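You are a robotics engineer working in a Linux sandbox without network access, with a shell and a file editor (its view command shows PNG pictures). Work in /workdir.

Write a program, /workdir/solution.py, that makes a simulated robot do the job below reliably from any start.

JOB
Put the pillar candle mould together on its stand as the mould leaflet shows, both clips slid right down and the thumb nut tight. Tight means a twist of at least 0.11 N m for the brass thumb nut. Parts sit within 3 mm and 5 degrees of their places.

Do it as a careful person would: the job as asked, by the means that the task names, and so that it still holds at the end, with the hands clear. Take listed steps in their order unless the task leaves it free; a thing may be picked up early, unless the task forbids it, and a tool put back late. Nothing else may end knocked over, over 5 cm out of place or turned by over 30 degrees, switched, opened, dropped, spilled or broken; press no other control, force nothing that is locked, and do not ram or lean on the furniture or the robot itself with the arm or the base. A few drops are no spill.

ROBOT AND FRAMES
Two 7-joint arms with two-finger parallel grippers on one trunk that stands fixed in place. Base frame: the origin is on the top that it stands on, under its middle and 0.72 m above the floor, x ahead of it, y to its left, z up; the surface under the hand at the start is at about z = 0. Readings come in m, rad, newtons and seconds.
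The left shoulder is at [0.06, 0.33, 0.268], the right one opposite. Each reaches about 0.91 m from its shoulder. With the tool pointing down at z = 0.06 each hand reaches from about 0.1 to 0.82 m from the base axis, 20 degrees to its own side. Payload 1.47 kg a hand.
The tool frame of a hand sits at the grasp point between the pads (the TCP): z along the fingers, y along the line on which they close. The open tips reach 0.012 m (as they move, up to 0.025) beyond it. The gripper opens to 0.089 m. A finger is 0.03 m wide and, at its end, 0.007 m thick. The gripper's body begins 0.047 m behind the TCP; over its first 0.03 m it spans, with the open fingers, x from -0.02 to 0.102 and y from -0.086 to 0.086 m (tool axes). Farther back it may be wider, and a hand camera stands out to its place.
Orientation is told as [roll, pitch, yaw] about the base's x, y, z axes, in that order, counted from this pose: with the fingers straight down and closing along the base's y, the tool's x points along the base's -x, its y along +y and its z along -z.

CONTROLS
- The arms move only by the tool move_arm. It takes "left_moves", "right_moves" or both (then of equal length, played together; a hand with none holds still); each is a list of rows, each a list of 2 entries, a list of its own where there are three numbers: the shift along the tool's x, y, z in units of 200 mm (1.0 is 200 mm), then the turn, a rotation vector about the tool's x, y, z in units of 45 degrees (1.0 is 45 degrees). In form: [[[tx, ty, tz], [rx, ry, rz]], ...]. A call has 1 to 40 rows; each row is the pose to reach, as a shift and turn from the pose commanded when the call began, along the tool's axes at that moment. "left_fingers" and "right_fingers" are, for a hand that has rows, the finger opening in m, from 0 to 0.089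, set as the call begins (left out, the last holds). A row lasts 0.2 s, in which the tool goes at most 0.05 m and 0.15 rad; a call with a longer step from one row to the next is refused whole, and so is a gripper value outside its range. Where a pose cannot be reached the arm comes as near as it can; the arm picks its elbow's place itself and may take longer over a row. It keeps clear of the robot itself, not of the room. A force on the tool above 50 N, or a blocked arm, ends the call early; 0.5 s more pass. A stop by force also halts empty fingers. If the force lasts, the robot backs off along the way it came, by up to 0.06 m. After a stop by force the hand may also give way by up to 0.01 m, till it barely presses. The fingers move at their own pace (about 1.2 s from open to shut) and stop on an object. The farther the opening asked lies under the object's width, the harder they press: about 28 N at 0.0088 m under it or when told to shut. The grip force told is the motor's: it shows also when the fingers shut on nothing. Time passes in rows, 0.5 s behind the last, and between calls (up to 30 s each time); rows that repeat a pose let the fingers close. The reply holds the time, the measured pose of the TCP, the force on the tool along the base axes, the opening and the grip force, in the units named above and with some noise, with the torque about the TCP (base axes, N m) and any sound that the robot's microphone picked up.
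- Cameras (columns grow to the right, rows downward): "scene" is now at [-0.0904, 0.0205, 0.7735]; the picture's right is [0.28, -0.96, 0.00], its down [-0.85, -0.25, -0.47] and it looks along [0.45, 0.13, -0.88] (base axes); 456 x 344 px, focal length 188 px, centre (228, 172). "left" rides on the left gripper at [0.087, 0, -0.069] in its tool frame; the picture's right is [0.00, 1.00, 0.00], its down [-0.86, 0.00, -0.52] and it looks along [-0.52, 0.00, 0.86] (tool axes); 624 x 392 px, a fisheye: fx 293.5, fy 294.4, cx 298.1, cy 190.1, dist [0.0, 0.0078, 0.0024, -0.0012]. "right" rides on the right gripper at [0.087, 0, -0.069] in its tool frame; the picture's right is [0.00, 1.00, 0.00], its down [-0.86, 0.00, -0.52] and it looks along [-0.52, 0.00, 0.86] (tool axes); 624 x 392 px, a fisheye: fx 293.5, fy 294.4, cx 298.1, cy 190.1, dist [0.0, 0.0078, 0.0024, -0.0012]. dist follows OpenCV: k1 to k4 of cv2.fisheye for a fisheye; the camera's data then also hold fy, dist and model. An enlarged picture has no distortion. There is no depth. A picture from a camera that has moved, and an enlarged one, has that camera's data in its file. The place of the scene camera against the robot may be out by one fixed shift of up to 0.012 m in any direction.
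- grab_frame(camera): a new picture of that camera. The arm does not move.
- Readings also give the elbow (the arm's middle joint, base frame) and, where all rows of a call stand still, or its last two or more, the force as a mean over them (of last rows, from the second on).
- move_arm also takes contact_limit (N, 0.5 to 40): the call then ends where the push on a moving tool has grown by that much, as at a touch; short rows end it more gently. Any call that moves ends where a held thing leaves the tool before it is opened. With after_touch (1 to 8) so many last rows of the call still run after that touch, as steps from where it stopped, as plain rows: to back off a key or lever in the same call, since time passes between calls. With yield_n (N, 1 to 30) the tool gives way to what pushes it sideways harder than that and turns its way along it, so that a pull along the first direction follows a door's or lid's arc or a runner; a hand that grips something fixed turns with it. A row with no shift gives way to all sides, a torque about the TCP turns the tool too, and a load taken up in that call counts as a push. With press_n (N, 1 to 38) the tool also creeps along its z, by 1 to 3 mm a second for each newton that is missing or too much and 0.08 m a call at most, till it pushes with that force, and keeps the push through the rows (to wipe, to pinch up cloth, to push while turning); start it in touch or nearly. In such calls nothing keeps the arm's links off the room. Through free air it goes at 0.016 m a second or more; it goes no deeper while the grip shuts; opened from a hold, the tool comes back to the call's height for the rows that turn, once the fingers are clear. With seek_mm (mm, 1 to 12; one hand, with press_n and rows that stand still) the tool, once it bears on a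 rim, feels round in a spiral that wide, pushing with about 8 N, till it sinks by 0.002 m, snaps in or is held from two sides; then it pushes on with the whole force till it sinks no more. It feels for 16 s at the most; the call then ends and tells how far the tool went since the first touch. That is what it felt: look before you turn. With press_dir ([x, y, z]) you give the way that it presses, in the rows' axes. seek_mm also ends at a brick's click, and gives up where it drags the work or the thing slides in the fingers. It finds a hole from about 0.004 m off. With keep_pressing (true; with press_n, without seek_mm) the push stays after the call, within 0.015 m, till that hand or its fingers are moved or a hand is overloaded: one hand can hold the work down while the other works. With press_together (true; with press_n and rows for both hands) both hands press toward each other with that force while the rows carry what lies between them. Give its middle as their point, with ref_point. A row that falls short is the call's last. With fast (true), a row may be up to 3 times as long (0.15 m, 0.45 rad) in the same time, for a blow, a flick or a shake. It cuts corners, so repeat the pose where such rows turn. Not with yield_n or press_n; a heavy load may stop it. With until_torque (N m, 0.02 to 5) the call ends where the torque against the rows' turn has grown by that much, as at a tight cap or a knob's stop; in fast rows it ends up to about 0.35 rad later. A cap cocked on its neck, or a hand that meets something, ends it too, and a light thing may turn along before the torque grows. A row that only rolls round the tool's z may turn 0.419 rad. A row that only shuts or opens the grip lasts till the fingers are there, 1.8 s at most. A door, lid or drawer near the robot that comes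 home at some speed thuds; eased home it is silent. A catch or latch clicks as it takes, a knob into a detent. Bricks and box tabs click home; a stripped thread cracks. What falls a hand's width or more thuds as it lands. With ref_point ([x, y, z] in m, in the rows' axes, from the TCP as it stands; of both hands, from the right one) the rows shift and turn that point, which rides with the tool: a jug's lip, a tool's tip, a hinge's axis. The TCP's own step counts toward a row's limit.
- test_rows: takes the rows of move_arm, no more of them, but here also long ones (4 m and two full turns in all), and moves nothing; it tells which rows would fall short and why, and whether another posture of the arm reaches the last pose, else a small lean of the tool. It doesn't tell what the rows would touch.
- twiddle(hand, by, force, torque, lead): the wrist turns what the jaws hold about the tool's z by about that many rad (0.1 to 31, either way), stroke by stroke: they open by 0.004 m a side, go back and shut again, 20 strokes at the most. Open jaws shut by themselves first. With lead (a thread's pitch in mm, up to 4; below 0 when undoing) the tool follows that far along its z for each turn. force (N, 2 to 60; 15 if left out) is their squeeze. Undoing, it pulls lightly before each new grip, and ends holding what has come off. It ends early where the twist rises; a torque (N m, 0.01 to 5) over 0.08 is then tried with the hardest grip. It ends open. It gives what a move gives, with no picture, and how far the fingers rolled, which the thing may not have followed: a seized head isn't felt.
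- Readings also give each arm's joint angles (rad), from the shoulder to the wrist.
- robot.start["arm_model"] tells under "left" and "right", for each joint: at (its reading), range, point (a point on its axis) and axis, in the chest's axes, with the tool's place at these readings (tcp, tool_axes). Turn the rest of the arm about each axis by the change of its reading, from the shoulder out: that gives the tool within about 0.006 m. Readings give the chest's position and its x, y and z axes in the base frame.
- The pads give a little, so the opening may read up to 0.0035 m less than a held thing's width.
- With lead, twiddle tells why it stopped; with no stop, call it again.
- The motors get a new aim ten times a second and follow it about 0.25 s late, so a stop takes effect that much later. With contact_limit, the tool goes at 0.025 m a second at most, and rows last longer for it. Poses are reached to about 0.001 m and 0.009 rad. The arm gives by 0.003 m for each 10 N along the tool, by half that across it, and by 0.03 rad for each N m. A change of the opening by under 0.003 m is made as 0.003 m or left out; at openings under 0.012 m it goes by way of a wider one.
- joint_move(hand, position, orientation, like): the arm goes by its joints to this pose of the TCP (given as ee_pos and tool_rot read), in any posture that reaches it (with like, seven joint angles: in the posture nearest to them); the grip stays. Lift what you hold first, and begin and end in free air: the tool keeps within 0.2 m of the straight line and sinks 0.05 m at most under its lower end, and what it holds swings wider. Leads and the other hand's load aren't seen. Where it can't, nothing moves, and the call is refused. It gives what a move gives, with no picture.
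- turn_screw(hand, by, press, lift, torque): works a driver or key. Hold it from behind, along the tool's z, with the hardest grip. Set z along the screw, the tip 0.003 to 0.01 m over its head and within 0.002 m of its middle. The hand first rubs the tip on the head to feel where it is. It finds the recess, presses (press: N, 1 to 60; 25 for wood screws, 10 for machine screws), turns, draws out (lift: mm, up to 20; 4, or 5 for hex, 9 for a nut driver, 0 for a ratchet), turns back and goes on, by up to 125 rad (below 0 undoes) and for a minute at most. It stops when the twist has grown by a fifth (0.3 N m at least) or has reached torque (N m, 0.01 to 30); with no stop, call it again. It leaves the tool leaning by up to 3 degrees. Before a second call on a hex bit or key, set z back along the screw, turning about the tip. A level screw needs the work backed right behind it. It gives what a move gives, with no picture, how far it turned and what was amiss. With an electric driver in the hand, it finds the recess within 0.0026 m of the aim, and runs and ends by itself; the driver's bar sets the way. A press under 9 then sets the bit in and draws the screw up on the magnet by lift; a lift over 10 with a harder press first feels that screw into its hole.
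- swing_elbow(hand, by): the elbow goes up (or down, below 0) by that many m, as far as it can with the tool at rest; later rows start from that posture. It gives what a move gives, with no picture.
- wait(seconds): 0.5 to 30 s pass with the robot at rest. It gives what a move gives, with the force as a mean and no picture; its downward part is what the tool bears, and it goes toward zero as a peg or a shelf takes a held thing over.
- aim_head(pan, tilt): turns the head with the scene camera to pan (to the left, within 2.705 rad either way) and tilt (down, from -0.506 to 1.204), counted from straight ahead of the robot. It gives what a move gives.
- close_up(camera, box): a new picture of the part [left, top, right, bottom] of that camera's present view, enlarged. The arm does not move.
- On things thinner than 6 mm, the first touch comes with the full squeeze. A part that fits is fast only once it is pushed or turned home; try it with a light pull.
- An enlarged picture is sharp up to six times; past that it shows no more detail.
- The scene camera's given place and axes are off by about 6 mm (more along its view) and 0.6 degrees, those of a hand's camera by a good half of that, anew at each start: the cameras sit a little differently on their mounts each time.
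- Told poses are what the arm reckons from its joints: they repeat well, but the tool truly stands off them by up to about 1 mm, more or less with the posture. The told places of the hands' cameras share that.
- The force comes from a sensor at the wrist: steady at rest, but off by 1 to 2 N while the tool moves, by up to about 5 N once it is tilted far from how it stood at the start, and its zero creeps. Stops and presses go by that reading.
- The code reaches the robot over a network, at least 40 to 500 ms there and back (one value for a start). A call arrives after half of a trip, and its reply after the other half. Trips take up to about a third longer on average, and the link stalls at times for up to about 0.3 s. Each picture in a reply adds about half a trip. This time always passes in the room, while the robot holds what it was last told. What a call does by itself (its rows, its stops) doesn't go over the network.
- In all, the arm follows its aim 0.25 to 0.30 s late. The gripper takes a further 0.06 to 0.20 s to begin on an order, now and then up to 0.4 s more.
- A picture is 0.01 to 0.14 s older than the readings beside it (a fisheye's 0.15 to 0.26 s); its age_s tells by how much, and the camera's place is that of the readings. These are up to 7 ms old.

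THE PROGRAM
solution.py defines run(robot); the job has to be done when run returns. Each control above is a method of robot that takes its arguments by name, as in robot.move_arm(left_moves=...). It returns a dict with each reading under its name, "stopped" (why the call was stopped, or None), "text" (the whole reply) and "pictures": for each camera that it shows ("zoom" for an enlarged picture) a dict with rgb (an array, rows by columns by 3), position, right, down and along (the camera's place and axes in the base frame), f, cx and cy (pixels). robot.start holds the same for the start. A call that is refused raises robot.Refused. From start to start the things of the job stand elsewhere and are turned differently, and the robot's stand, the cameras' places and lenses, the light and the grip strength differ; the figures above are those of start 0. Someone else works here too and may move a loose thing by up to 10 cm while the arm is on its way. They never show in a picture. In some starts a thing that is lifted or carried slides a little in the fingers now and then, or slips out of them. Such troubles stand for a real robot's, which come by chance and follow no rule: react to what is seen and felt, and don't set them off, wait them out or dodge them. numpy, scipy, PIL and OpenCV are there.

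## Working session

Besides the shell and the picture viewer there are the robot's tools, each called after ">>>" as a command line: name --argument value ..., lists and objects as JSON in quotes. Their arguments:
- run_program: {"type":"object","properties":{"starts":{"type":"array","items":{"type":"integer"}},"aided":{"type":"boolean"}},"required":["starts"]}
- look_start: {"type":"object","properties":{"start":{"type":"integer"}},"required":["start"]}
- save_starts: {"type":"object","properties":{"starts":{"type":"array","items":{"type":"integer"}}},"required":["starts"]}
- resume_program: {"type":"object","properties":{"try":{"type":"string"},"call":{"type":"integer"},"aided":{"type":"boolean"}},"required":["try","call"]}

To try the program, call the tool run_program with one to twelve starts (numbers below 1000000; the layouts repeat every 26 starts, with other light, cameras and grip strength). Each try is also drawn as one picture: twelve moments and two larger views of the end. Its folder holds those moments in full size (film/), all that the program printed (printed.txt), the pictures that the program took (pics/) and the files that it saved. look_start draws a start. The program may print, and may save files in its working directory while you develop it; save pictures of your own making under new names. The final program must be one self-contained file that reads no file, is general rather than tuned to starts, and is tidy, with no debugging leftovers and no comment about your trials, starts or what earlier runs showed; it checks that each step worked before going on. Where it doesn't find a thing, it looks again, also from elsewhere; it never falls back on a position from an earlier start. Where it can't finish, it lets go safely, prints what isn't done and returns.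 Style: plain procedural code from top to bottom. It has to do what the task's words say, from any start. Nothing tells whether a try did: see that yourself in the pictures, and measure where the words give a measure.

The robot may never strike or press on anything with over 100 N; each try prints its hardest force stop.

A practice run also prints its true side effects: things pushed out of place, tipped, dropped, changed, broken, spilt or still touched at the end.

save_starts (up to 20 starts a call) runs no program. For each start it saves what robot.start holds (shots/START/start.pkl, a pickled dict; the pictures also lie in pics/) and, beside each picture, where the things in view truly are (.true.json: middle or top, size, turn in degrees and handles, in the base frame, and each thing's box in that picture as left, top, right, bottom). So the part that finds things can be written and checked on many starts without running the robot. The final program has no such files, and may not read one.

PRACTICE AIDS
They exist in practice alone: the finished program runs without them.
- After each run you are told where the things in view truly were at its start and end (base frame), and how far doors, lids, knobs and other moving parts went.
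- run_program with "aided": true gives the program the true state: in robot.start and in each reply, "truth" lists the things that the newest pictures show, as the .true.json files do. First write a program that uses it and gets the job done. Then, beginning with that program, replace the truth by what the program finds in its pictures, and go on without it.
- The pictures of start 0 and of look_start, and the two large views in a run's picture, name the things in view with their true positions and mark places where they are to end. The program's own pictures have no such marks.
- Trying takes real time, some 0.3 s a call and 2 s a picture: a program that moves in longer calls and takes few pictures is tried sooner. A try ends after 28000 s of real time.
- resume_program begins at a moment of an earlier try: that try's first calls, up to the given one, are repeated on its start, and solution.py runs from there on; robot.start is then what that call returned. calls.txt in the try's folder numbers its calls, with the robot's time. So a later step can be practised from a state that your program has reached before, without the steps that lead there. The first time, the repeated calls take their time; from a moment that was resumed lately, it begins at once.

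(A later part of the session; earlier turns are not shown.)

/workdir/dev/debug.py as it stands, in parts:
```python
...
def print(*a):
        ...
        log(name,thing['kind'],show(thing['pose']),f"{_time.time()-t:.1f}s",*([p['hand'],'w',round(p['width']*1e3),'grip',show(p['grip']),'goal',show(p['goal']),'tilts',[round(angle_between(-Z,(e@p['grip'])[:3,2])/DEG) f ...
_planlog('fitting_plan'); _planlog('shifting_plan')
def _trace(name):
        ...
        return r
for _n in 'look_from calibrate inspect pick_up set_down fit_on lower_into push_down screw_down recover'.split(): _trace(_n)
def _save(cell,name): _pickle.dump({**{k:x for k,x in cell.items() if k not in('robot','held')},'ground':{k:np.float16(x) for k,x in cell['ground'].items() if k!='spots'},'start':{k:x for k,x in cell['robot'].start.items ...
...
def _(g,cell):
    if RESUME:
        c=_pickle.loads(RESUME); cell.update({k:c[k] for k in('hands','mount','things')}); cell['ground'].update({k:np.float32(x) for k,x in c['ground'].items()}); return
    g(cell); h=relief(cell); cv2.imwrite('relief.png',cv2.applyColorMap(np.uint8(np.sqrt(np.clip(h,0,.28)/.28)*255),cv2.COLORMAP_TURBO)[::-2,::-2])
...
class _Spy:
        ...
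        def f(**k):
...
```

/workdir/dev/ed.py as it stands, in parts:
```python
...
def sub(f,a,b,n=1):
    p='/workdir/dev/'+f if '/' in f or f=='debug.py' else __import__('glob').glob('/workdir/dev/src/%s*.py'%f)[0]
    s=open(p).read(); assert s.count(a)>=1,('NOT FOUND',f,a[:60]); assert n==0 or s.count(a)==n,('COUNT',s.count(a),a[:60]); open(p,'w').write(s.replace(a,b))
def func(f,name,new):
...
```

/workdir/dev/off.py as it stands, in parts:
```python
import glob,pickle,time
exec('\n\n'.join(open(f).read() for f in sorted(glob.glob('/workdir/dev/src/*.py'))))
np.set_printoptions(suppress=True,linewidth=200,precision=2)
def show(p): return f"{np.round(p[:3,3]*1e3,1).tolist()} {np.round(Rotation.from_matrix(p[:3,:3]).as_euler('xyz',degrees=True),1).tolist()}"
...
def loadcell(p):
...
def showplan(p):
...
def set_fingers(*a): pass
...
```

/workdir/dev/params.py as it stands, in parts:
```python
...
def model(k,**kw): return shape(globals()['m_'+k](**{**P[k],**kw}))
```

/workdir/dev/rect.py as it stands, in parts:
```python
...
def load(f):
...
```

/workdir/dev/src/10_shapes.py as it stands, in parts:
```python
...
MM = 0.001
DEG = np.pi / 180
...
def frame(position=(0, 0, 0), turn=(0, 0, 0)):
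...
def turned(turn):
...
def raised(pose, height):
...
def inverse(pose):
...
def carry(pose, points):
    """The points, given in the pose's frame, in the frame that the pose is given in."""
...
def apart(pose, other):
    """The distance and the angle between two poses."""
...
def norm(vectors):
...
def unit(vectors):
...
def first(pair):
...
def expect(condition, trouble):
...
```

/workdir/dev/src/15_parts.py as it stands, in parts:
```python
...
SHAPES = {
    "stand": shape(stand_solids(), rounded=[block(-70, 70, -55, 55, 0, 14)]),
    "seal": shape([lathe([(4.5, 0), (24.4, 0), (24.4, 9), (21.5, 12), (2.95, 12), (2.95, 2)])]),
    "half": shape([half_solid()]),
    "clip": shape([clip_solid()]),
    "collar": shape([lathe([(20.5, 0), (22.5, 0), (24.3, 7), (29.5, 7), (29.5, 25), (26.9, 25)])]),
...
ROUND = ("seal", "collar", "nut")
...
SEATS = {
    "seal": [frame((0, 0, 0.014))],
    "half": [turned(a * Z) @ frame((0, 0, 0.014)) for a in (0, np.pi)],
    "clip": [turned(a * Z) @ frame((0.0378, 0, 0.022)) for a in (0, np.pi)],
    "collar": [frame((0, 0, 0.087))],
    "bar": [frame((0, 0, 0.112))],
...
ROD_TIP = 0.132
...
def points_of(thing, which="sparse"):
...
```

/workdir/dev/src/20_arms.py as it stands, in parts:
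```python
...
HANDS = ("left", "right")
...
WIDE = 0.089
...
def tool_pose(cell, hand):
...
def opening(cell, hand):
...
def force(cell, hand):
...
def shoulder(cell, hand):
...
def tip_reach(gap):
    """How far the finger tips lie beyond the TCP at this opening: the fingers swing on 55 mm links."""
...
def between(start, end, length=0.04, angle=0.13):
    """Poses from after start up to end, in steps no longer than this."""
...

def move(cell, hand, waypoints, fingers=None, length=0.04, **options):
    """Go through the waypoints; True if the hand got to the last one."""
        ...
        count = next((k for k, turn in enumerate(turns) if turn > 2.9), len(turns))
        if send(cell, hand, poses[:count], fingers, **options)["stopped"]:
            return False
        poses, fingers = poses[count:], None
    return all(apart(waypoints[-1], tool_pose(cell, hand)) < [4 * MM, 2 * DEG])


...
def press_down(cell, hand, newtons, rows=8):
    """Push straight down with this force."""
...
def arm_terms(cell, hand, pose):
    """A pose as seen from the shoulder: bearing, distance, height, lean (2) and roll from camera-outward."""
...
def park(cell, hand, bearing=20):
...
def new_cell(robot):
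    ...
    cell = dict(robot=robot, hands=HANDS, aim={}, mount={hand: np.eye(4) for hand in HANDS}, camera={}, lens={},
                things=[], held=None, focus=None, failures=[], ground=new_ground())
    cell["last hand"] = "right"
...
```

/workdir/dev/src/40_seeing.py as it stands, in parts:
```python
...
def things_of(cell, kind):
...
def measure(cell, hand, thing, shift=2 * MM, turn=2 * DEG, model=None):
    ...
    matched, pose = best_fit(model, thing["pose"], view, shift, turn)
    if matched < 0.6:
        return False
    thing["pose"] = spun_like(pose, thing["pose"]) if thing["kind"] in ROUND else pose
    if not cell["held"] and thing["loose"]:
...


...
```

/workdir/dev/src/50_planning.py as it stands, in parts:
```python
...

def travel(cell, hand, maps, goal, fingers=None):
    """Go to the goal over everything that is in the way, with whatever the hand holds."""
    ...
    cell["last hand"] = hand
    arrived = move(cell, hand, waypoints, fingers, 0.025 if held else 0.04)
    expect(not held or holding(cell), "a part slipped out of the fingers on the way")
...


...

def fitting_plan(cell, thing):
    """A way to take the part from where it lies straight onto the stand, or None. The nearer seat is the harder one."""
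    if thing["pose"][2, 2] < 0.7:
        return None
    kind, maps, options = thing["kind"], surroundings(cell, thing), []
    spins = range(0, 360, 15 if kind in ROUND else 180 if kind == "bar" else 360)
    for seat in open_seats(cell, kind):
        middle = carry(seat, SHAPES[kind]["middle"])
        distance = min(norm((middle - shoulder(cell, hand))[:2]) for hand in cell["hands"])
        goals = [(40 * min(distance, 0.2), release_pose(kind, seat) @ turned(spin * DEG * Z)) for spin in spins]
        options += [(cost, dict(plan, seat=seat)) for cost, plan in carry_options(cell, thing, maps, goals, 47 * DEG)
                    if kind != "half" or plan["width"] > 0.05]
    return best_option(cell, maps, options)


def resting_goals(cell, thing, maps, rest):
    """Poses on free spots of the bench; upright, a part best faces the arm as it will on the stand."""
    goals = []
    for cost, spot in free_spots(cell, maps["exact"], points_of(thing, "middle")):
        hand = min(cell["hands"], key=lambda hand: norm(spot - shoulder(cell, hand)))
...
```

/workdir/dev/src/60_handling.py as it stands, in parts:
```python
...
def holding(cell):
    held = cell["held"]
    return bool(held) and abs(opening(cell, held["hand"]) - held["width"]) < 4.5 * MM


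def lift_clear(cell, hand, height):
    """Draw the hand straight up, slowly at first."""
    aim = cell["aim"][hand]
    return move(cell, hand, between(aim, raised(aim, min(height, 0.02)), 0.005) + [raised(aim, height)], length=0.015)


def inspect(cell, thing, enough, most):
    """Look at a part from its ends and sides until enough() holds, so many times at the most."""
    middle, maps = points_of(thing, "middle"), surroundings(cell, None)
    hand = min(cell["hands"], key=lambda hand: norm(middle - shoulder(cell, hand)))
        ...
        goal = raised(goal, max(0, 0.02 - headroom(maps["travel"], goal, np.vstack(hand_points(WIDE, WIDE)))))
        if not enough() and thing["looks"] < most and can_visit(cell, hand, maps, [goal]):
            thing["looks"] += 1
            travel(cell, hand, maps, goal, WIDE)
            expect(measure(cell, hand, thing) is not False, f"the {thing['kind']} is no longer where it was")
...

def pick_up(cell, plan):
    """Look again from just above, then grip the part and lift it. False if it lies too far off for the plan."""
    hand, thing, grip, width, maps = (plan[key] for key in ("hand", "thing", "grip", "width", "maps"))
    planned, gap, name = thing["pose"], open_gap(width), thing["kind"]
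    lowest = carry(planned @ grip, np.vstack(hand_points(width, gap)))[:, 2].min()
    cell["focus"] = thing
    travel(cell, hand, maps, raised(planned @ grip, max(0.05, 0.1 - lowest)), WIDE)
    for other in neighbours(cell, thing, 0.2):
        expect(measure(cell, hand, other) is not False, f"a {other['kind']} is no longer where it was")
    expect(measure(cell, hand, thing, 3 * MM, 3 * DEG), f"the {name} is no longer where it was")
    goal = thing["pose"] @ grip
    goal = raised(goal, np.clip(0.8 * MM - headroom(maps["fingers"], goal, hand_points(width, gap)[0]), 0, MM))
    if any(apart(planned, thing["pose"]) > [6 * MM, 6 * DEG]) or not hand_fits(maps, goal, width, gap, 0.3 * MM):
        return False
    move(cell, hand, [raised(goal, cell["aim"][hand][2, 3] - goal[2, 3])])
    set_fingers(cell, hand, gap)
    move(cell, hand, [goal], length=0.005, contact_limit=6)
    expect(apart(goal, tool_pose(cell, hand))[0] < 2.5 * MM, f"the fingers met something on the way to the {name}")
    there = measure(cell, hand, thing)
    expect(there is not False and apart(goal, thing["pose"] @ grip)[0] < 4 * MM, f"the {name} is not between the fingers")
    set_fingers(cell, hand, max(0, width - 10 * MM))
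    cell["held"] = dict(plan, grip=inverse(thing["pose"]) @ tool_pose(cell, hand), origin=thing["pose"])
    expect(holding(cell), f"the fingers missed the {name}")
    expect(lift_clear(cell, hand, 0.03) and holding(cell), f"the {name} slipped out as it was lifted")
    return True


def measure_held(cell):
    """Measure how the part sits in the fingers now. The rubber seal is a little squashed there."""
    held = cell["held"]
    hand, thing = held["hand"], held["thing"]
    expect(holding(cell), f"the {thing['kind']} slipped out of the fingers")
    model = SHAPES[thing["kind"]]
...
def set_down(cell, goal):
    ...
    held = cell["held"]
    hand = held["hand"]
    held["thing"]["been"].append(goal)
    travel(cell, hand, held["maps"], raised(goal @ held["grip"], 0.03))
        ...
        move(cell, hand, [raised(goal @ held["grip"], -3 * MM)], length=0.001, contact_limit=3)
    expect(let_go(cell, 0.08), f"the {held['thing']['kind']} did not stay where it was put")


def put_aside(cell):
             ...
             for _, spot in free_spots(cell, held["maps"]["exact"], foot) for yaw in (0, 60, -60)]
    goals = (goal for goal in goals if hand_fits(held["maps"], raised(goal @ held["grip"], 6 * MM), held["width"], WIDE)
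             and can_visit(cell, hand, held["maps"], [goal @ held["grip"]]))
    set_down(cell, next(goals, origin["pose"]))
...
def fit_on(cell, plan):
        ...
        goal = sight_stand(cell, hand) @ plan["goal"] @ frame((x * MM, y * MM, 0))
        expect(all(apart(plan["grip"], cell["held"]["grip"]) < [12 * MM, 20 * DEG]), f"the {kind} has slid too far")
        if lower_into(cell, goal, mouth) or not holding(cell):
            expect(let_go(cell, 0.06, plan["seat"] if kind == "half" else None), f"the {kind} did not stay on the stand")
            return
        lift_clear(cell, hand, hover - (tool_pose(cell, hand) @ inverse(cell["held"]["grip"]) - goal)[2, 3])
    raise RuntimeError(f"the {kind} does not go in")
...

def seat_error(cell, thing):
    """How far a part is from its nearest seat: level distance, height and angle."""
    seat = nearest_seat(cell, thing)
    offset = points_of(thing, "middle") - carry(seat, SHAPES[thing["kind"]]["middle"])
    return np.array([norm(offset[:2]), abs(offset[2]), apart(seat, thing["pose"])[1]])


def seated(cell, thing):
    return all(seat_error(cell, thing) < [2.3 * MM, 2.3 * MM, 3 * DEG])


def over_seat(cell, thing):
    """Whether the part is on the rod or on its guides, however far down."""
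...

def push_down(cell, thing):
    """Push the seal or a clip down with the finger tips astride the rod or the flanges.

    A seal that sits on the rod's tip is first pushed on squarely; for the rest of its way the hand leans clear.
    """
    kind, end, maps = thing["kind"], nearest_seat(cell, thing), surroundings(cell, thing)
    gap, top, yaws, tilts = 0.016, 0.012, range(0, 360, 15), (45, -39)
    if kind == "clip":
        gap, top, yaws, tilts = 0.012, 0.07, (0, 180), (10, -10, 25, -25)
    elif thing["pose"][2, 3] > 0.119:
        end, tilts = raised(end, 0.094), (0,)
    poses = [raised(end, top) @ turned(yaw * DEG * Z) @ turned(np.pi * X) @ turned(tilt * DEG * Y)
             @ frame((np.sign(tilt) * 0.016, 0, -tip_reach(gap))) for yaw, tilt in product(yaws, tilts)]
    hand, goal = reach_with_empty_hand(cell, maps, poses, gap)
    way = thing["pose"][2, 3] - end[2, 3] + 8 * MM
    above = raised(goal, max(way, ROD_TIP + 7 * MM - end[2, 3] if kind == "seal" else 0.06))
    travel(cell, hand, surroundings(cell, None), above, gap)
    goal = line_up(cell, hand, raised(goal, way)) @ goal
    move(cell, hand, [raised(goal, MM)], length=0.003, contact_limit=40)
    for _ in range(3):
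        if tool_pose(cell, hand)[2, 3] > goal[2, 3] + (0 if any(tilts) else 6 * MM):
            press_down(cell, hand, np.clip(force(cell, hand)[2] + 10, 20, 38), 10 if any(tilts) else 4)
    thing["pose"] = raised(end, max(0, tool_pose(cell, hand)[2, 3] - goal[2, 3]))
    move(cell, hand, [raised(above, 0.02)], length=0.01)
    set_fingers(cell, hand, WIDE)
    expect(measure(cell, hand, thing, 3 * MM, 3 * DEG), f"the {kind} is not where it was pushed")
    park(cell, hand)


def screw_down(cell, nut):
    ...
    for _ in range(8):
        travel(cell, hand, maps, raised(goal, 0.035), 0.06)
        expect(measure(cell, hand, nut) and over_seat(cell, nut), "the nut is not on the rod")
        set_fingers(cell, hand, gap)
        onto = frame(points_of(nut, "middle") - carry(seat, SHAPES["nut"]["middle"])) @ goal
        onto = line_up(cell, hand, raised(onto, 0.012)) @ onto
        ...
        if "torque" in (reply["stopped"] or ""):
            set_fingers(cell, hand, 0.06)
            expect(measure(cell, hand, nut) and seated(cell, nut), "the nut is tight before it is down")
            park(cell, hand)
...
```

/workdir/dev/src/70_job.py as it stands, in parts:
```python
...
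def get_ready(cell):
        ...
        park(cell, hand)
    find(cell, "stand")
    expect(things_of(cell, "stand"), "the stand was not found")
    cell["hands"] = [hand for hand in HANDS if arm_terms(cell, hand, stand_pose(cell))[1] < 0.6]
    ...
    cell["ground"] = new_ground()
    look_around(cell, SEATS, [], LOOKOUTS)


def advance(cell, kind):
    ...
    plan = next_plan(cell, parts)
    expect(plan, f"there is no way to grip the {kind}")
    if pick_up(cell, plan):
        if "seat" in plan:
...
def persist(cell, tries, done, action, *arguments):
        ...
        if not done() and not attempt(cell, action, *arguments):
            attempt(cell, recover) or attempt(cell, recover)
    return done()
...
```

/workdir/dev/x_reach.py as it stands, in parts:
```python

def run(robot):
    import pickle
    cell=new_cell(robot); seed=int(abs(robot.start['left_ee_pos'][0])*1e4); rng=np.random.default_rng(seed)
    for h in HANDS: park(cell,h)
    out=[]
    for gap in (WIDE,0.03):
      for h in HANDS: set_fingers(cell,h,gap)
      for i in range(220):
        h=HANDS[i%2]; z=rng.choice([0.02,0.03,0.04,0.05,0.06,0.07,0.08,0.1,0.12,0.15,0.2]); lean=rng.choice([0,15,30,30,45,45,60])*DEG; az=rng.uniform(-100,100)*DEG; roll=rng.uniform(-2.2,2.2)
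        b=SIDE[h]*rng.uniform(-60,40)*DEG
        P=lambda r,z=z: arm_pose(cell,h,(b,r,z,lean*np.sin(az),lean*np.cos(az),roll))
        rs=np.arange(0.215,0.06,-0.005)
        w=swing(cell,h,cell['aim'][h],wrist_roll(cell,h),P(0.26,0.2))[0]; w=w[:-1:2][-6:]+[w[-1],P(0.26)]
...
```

```bash
cd /workdir/dev && cat > /tmp/e1.py <<'E'
import sys; sys.path.insert(0,'/workdir/dev')
from ed import *
func('50','fitting_plan','''
def fitting_plan(cell, thing):
    """A way to take the part from where it lies straight onto the stand, or None.

    The seat nearer to the arm is the harder one and comes first. A clip may be let go early and pushed home.
    """
    if thing["pose"][2, 2] < 0.7:
        return None
    kind, maps, options = thing["kind"], surroundings(cell, thing), []
    spins = range(0, 360, 15 if kind in ROUND else 180 if kind == "bar" else 360)
    for seat, early in product(open_seats(cell, kind), (0, 0.017) if kind == "clip" else (0,)):
        middle = carry(seat, SHAPES[kind]["middle"])
        distance = min(0.2, *(norm((middle - shoulder(cell, hand))[:2]) for hand in cell["hands"]))
        end = raised(release_pose(kind, seat), early)
        goals = [(40 * distance + 200 * early, end @ turned(spin * DEG * Z)) for spin in spins]
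        options += [(cost, dict(plan, seat=seat)) for cost, plan in carry_options(cell, thing, maps, goals, 42 * DEG)
                    if kind != "half" or plan["width"] > 0.05]
    return best_option(cell, maps, options)
''')
func('60','lift_clear','''
def lift_clear(cell, hand, height):
    """Draw the hand straight up, slowly at first; also outward if the arm's own base bars the way."""
    aim = cell["aim"][hand]
    top, outward = raised(aim, height), frame(0.015 * unit((aim[:3, 3] - shoulder(cell, hand)) * [1, 1, 0]))
    if move(cell, hand, between(aim, raised(aim, min(height, 0.02)), 0.005) + [top], length=0.015):
        return True
    return not cell["reading"]["stopped"] and move(cell, hand, [outward @ cell["aim"][hand], outward @ top], length=0.01)
''')
sub('60','can_visit(cell, hand, maps, [goal]):\n            thing["looks"] += 1\n            travel(cell, hand, maps, goal, WIDE)','can_visit(cell, hand, maps, [goal], WIDE):\n            thing["looks"] += 1\n            travel(cell, hand, maps, goal)')
func('60','pick_up','''
def pick_up(cell, plan):
    """Look again from just above, then grip the part and lift it. False if it lies too far off for the plan."""
    hand, thing, grip, width, maps = (plan[key] for key in ("hand", "thing", "grip", "width", "maps"))
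    planned, name = thing["pose"], thing["kind"]
    lowest = carry(planned @ grip, np.vstack(hand_points(width, open_gap(width))))[:, 2].min()
    cell["focus"] = thing
    travel(cell, hand, maps, raised(planned @ grip, max(0.05, 0.1 - lowest)))
    for other in neighbours(cell, thing, 0.2):
        expect(measure(cell, hand, other) is not False, f"a {other['kind']} is no longer where it was")
    expect(measure(cell, hand, thing, 3 * MM, 3 * DEG), f"the {name} is no longer where it was")
    room = hand_room(maps, thing["pose"] @ grip, width)
    if any(apart(planned, thing["pose"]) > [6 * MM, 6 * DEG]) or room < -0.5 * MM:
        return False
    goal = raised(thing["pose"] @ grip, max(0, 0.7 * MM - room))
    cell["failures"].append(goal)
    move(cell, hand, [raised(goal, cell["aim"][hand][2, 3] - goal[2, 3])])
    move(cell, hand, [goal], length=0.005, contact_limit=6)
    expect(apart(goal, tool_pose(cell, hand))[0] < 2.5 * MM, f"the fingers did not get down to the {name}")
    there = measure(cell, hand, thing)
    expect(there is not False and apart(goal, thing["pose"] @ grip)[0] < 4 * MM, f"the {name} is not between the fingers")
    set_fingers(cell, hand, max(0, width - 10 * MM))
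    cell["held"] = dict(plan, grip=inverse(thing["pose"]) @ tool_pose(cell, hand), planned=grip, origin=thing["pose"])
    expect(holding(cell), f"the fingers missed the {name}")
    expect(lift_clear(cell, hand, 0.03) and holding(cell), f"the {name} did not come up with the hand")
    measure_held(cell)
    cell["failures"].pop()
    return True
''')
func('60','let_go','''
def let_go(cell, rise):
    """Open the fingers and draw the hand up."""
    held, cell["held"] = cell["held"], None
    hand = held["hand"]
    held["thing"].update(pose=tool_pose(cell, hand) @ inverse(held["grip"]), looks=0)
    set_fingers(cell, hand, open_gap(held["width"]))
    lift_clear(cell, hand, rise)
''')
sub('60','''    hand = held["hand"]
    held["thing"]["been"].append(goal)''','''    hand, thing = held["hand"], held["thing"]
    thing["been"].append(goal)''')
sub('60','''    expect(let_go(cell, 0.08), f"the {held['thing']['kind']} did not stay where it was put")''','''    let_go(cell, 0.08)
    expect(measure(cell, hand, thing, 3 * MM, 4 * DEG), f"the {thing['kind']} did not stay where it was put")''')
sub('60','''    goals = (goal for goal in goals if hand_fits(held["maps"], raised(goal @ held["grip"], 6 * MM), held["width"], WIDE)
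             and can_visit(cell, hand, held["maps"], [goal @ held["grip"]]))''','''    goals = (goal for goal in goals if hand_room(held["maps"], goal @ held["grip"], held["width"]) > -5 * MM
             and can_visit(cell, hand, held["maps"], [goal @ held["grip"]], None))''')
sub('60','''apart(plan["grip"], cell["held"]["grip"]) < [12''','''apart(plan["grip"], cell["held"]["grip"]) < [12''')
sub('60','planned=grip, ','')
sub('60','''            expect(let_go(cell, 0.06, plan["seat"] if kind == "half" else None), f"the {kind} did not stay on the stand")
            return
''','''            let_go(cell, 0.06)
            if kind == "half":
                thing["pose"] = plan["seat"]
            if kind != "clip" or seated(cell, thing):
                expect(measure(cell, hand, thing, 3 * MM, 4 * DEG), f"the {kind} did not stay on the stand")
            return
''')
func('60','seat_error','''
def seat_error(cell, thing):
    """How far a part is from its nearest seat: level distance, height above it and angle."""
    seat = nearest_seat(cell, thing)
    offset = points_of(thing, "middle") - carry(seat, SHAPES[thing["kind"]]["middle"])
    return np.array([norm(offset[:2]), offset[2], apart(seat, thing["pose"])[1]])
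''')
func('60','seated','''
def seated(cell, thing):
    aside, above, angle = seat_error(cell, thing)
    return aside < 2.4 * MM and -3.5 * MM < above < 2.3 * MM and angle < 4 * DEG
''')
func('60','push_down','''
def push_down(cell, thing):
    """Push the seal down with the finger tips astride the rod, or a clip with their corner on one of its jaws.

    A seal that sits on the rod's tip is first pushed on squarely; for the rest of its way the hand leans clear.
    """
    kind, end, maps = thing["kind"], nearest_seat(cell, thing), surroundings(cell, thing)
    gap, top, aside, yaws, tilts = 0.016, 0.012, 0, range(0, 360, 15), (45, -39)
    if kind == "clip":
        gap, top, aside, yaws, tilts = 0, 0.07, 0.008, (90, 270), (35, -35)
    elif thing["pose"][2, 3] > 0.119:
        end, tilts = raised(end, 0.094), (0,)
    poses = [raised(end, top) @ turned(yaw * DEG * Z) @ turned(np.pi * X) @ frame(aside * np.sign(tilt) * X, tilt * DEG * Y)
             @ frame((np.sign(tilt) * 0.016, 0, -tip_reach(gap))) for yaw, tilt in product(yaws, tilts)]
    hand, goal = reach_with_empty_hand(cell, maps, poses, gap)
    way = thing["pose"][2, 3] - end[2, 3] + 8 * MM
    above = raised(goal, max(way, ROD_TIP + 7 * MM - end[2, 3] if kind == "seal" else 0.06))
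    travel(cell, hand, surroundings(cell, None), above)
    goal = line_up(cell, hand, raised(goal, way)) @ goal
    move(cell, hand, [raised(goal, MM)], length=0.003, contact_limit=40 if kind == "seal" else 20)
    for _ in range(3):
        if tool_pose(cell, hand)[2, 3] > goal[2, 3] + (0 if any(tilts) else 6 * MM):
            newtons = np.clip(force(cell, hand)[2] + 10, 20, 38 if kind == "seal" else 20)
            press_down(cell, hand, newtons, 10 if any(tilts) else 4)
    thing["pose"] = raised(end, max(0, tool_pose(cell, hand)[2, 3] - goal[2, 3]))
    move(cell, hand, [raised(above, 0.03)], length=0.01)
    expect(measure(cell, hand, thing, 3 * MM, 3 * DEG), f"the {kind} is not where it was pushed")
    park(cell, hand)
''')
sub('60','''        travel(cell, hand, maps, raised(goal, 0.035), 0.06)
        expect(measure(cell, hand, nut) and over_seat(cell, nut), "the nut is not on the rod")
        set_fingers(cell, hand, gap)
''','''        travel(cell, hand, maps, raised(goal, 0.035))
        expect(measure(cell, hand, nut) and over_seat(cell, nut), "the nut is not on the rod")
''')
sub('60','''            set_fingers(cell, hand, 0.06)
''','')
sub('50','def travel(cell, hand, maps, goal, fingers=None):','def travel(cell, hand, maps, goal):')
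sub('50','move(cell, hand, waypoints, fingers, 0.025 if held else 0.04)','move(cell, hand, waypoints, 0.025 if held else 0.04)')
sub('20','def move(cell, hand, waypoints, fingers=None, length=0.04, **options):','def move(cell, hand, waypoints, length=0.04, **options):')
sub('20','poses[:count], fingers, **options)','poses[:count], **options)')
sub('20','poses, fingers = poses[count:], None','poses = poses[count:]')
sub('40','''    if matched < 0.6:
        return False
''','''    if matched < 0.6 or (not cell["held"] and norm(carry(pose, model["middle"]) - points_of(thing, "middle")) > 0.015):
        return False
''')
sub('70','''    expect(plan, f"there is no way to grip the {kind}")
''','''    if not plan:
        for part in parts:
            forget(cell, part)
        look_around(cell, SEATS, [], MORE_LOOKOUTS)
        raise RuntimeError(f"there is no way to grip the {kind}")
''')
func('70','recover','''
def recover(cell, gently):
    """Get rid of what is still held, take both hands away, and doubt where the loose parts are."""
    for thing in cell["things"]:
        thing["doubted"] = thing["loose"]
    held = cell["held"]
    if holding(cell) and gently:
        put_aside(cell)
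    elif held:
        if opening(cell, held["hand"]) > max(0, held["width"] - 10 * MM) + 2 * MM:
            aim = cell["aim"][held["hand"]]
            move(cell, held["hand"], [raised(aim, 0.02 - aim[2, 3])], length=0.005, contact_limit=4)
        let_go(cell, 0.05)
        forget(cell, held["thing"])
    for hand in HANDS:
        if cell["aim"][hand][2, 3] < 0.17:
            lift_clear(cell, hand, 0.18 - cell["aim"][hand][2, 3])
        park(cell, hand)
''')
sub('70','attempt(cell, recover) or attempt(cell, recover)','attempt(cell, recover, True) or attempt(cell, recover, False)')
func('70','run','''
def run(robot):
    cell = new_cell(robot)
    if not persist(cell, 4, lambda: cell["ready"], get_ready):
        print("Not done: nothing is assembled, as the stand could not be found and measured.")
        return
    for kind in SEATS:
        if not persist(cell, 10 + 6 * len(SEATS[kind]), lambda: not open_seats(cell, kind), advance, kind):
            print(f"Not done: the {kind} is not in its place, nor what follows it in the leaflet.")
            return
    print("The mould is assembled and the nut is tight.")
''')
sub('70','''    find(cell, "stand")
''','''    cell.update(things=things_of(cell, "arm base"), hands=HANDS)
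    find(cell, "stand")
''')
sub('70','''    look_around(cell, SEATS, [], LOOKOUTS)
''','''    look_around(cell, SEATS, [], LOOKOUTS)
    cell["ready"] = True
''')
sub('20','failures=[], ground','failures=[], ready=False, ground')
sub('debug.py',"for k,x in c['ground'].items()}); return","for k,x in c['ground'].items()}); cell['ready']=True; return")
E
python3 /tmp/e1.py; grep -n "fingers=" src/*.py
cat > /tmp/t.py <<'E'
exec(open('/workdir/dev/off.py').read())
c=loadcell('022_start7/cell174.pkl')
class Stop(Exception): pass
def travel(cell,hand,maps,goal): print('   reach',hand,show(goal),np.round(arm_terms(cell,hand,goal)[3:]/DEG)); raise Stop
def tr(f,*a):
    try: f(c,*a)
    except Stop: pass
    except RuntimeError as e: print(e)
for k in ('clip','collar','bar','nut'):
    for _ in range(3):
        parts=[t for t in things_of(c,k) if t['loose']]; pl=next_plan(c,parts); print(k,pl and 'seat' in pl); showplan(pl); t=pl['thing']; t['pose']=pl['goal']
        if 'seat' in pl: break
    if k=='clip': tr(push_down,t); tr(push_down,[x for x in things_of(c,k) if x is not t][0])
    if k=='nut': tr(screw_down,t)
    t['pose']=pl['seat']; t['loose']=False
for n in (61,70):
    c=loadcell(f'022_start7/cell{n}.pkl'); tr(push_down,things_of(c,'seal')[0])
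c=loadcell('022_start1/cell342.pkl'); c['things']=[t for t in c['things'] if t['kind'] not in('collar','bar')]
for t in things_of(c,'clip'): tr(push_down,t)
E
python3 /tmp/t.py
```

```text
src/20_arms.py:75:def send(cell, hand, poses, fingers=None, **options):
src/50_planning.py:55:    return dict(exact=heights, fingers=np.maximum(widened(heights, 1), barred),
clip True
right w 12 grip [0.0, -6.7, 85.0] [180.0, 15.0, -90.0] goal [185.0, -352.0, 39.1] [0.0, 0.0, 90.1] tilts [15, 15]
   reach right [177.8, -352.0, 181.2] [180.0, 35.0, 0.1] [ -6.  34. -11.]
   reach right [177.9, -427.6, 181.2] [180.0, 35.0, 0.1] [-22.  27. -40.]
collar True
right w 59 grip [-2.4, 0.0, 29.8] [-180.0, 10.0, -180.0] goal [185.0, -389.8, 87.1] [0.0, 0.0, -179.9] tilts [10, 10]
bar False
right w 76 grip [-0.0, 17.5, -1.0] [180.0, -80.0, -90.0] goal [423.2, -109.0, 8.0] [90.0, 0.0, 120.0] tilts [13, 10]
bar False
right w 76 grip [-0.0, 11.7, 5.0] [90.0, -90.0, 0.0] goal [427.5, -111.5, 8.0] [90.0, 0.0, 180.0] tilts [0, 0]
bar False
right w 10 grip [0.0, 24.4, 5.0] [-90.0, 0.0, 180.0] goal [431.8, -109.0, 8.0] [90.0, 0.0, -120.0] tilts [0, 0]/tmp/t.py:11: UserWarning: Gimbal lock detected. Setting third angle to zero since it is not possible to uniquely determine all angles.
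  parts=[t for t in things_of(c,k) if t['loose']]; pl=next_plan(c,parts); print(k,pl and 'seat' in pl); showplan(pl); t=pl['thing']; t['pose']=pl['goal']
Traceback (most recent call last):
  File "/tmp/t.py", line 15, in <module>
    t['pose']=pl['seat']; t['loose']=False
              ~~^^^^^^^^
KeyError: 'seat'
```

```bash
cd /workdir/dev && cat > /tmp/t2.py <<'E'
exec(open('/workdir/dev/off.py').read())
c=loadcell('022_start7/cell174.pkl')
for t in c['things'][2:]: print(t['kind'],show(t['pose']),t['sureness'])
E
python3 /tmp/t2.py; python3 - <<'E'
import json,glob
print({(t['name'],tuple(t['centre']),t['yaw'],t['tilt']) for f in glob.glob('/workdir/shots/7/pics/*.true.json') for t in json.load(open(f))['things'] if 'bar' in t['name']})
E
```

```text
stand [185.0, -389.8, 0.1] [0.0, 0.0, 90.1] 0.0
seal [185.3, -389.7, 14.2] [0.1, 0.0, -149.9] 0.0
collar [140.4, -93.2, 6.3] [0.1, -0.1, -7.5] 0.0
bar [247.9, 124.8, 17.5] [66.8, -0.6, -179.6] 4.0
half [186.0, -389.8, 14.2] [0.3, 0.0, 90.9] 47.0
half [185.0, -390.4, 14.5] [-0.2, -0.1, -90.5] 225.5
socket [240.2, -570.4, 6.4] [0.1, -0.1, -80.3] 0.0
clip [184.7, -426.8, 21.0] [-0.0, -0.6, -90.0] 0.0
socket [250.2, -635.1, 6.5] [0.0, -0.2, -80.3] 0.0
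clip [250.3, -634.5, 6.1] [0.0, -0.1, -80.2] 0.0
nut [181.9, -701.3, 9.8] [-0.1, -0.2, 8.4] 0.0
{('centring bar', (0.124, -0.684, 0.011), -58.0, 0)}
```

```bash
cd /workdir/dev && sed -i "s/^class Stop(Exception): pass/things_of(c,'bar')[0]['pose']=frame((.124,-.684,.006),-58*DEG*Z)\nclass Stop(Exception): pass/" /tmp/t.py && python3 /tmp/t.py | tail -n +7
```

```text
bar False
right w 26 grip [-0.0, -0.0, 25.9] [180.0, 0.0, -30.0] goal [-4.5, -754.5, 0.0] [0.0, 0.0, -75.0] tilts [0, 0]
bar None
NONETraceback (most recent call last):
  File "/tmp/t.py", line 12, in <module>
    parts=[t for t in things_of(c,k) if t['loose']]; pl=next_plan(c,parts); print(k,pl and 'seat' in pl); showplan(pl); t=pl['thing']; t['pose']=pl['goal']
                                                                                                                          ~~^^^^^^^^^
TypeError: 'NoneType' object is not subscriptable
```

```bash
cd /workdir/dev && cat > /tmp/t2.py <<'E'
exec(open('/workdir/dev/off.py').read())
c=loadcell('022_start7/cell174.pkl'); t=things_of(c,'bar')[0]; t['pose']=frame((.124,-.684,.006),-58*DEG*Z)
h=relief(c,[t]); print(h[map_index(h,points_of(t,'corners'))][:8])
E
python3 /tmp/t2.py;  sed -i "s/^class Stop(Exception): pass/c['ground']['top'][norm(c['ground']['spots']-[.124,-.684])<.05]=.003\nclass Stop(Exception): pass/" /tmp/t.py && python3 /tmp/t.py | tail -n +7
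```

```text
[0.   0.07 0.07 0.07 0.01 0.01 0.07 0.07]
bar True
right w 76 grip [0.0, -1.3, 20.2] [180.0, 5.0, -90.0] goal [185.0, -389.8, 112.1] [0.0, 0.0, 90.1] tilts [5, 5]
nut True
right w 26 grip [0.9, -1.5, 25.8] [180.0, 5.0, -60.0] goal [185.0, -389.8, 126.1] [0.0, 0.0, 30.1] tilts [5, 5]
   reach right [185.0, -389.8, 186.0] [180.0, 0.0, -29.9] [-0.  0.  4.]
   reach right [185.0, -389.8, 176.0] [180.0, 0.0, -29.9] [-0.  0.  4.]
   reach right [188.3, -389.8, 180.5] [180.0, 39.0, 0.1] [-17.  35. -25.]
   reach right [177.2, -27.1, 181.2] [180.0, 35.0, 0.1] [33. 13. 69.]
   reach left [177.1, 48.5, 181.2] [180.0, 35.0, 0.1] [-32.  13. -68.]
```

```bash
cd /workdir && for r in runs/01[6-9]_* runs/022_*; do grep -oh "open 0.04[0-9]*" $r/log.txt | sort | head -1; done | sort | tr '\n' ' '; echo; cat runs/01[6-9]_*/log.txt runs/022_*/log.txt | grep press_n | grep -oh "open 0.0[0-9][0-9]" | sort | uniq -c | tr '\n' ' '
```

```text
open 0.0455 open 0.0456 open 0.0456 open 0.0456 open 0.0456 open 0.0456 open 0.0456 open 0.0459 open 0.0459 open 0.046 open 0.046 open 0.0464 open 0.0464 open 0.0465 open 0.0467 open 0.0467 open 0.0468 open 0.0469 
      1 open 0.012       9 open 0.015      19 open 0.016      15 open 0.018       2 open 0.019       6 open 0.046       8 open 0.058       1 open 0.075       1 open 0.076      23 open 0.080 
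```

```bash
cd /workdir/dev && cat > /tmp/e1.py <<'E'
import sys; sys.path.insert(0,'/workdir/dev')
from ed import *
sub('60','- held["width"]) < 4.5 * MM','- held["width"]) < min(6 * MM, 0.7 * held["width"])')
sub('70','''        if opening(cell, held["hand"]) > max(0, held["width"] - 10 * MM) + 2 * MM:
            aim = cell["aim"][held["hand"]]
            move(cell, held["hand"], [raised(aim, 0.02 - aim[2, 3])], length=0.005, contact_limit=4)
''','''        if opening(cell, held["hand"]) > max(0, held["width"] - 10 * MM) + 2 * MM:
            aim = cell["aim"][held["hand"]]
            lowest = carry(aim @ inverse(held["grip"]), SHAPES[held["thing"]["kind"]]["corners"])[:, 2].min()
            move(cell, held["hand"], [raised(aim, -lowest)], length=0.004, contact_limit=4)
''')
E
python3 /tmp/e1.py; cd ..; python3 dev/build.py
```

```text
(no output)
```

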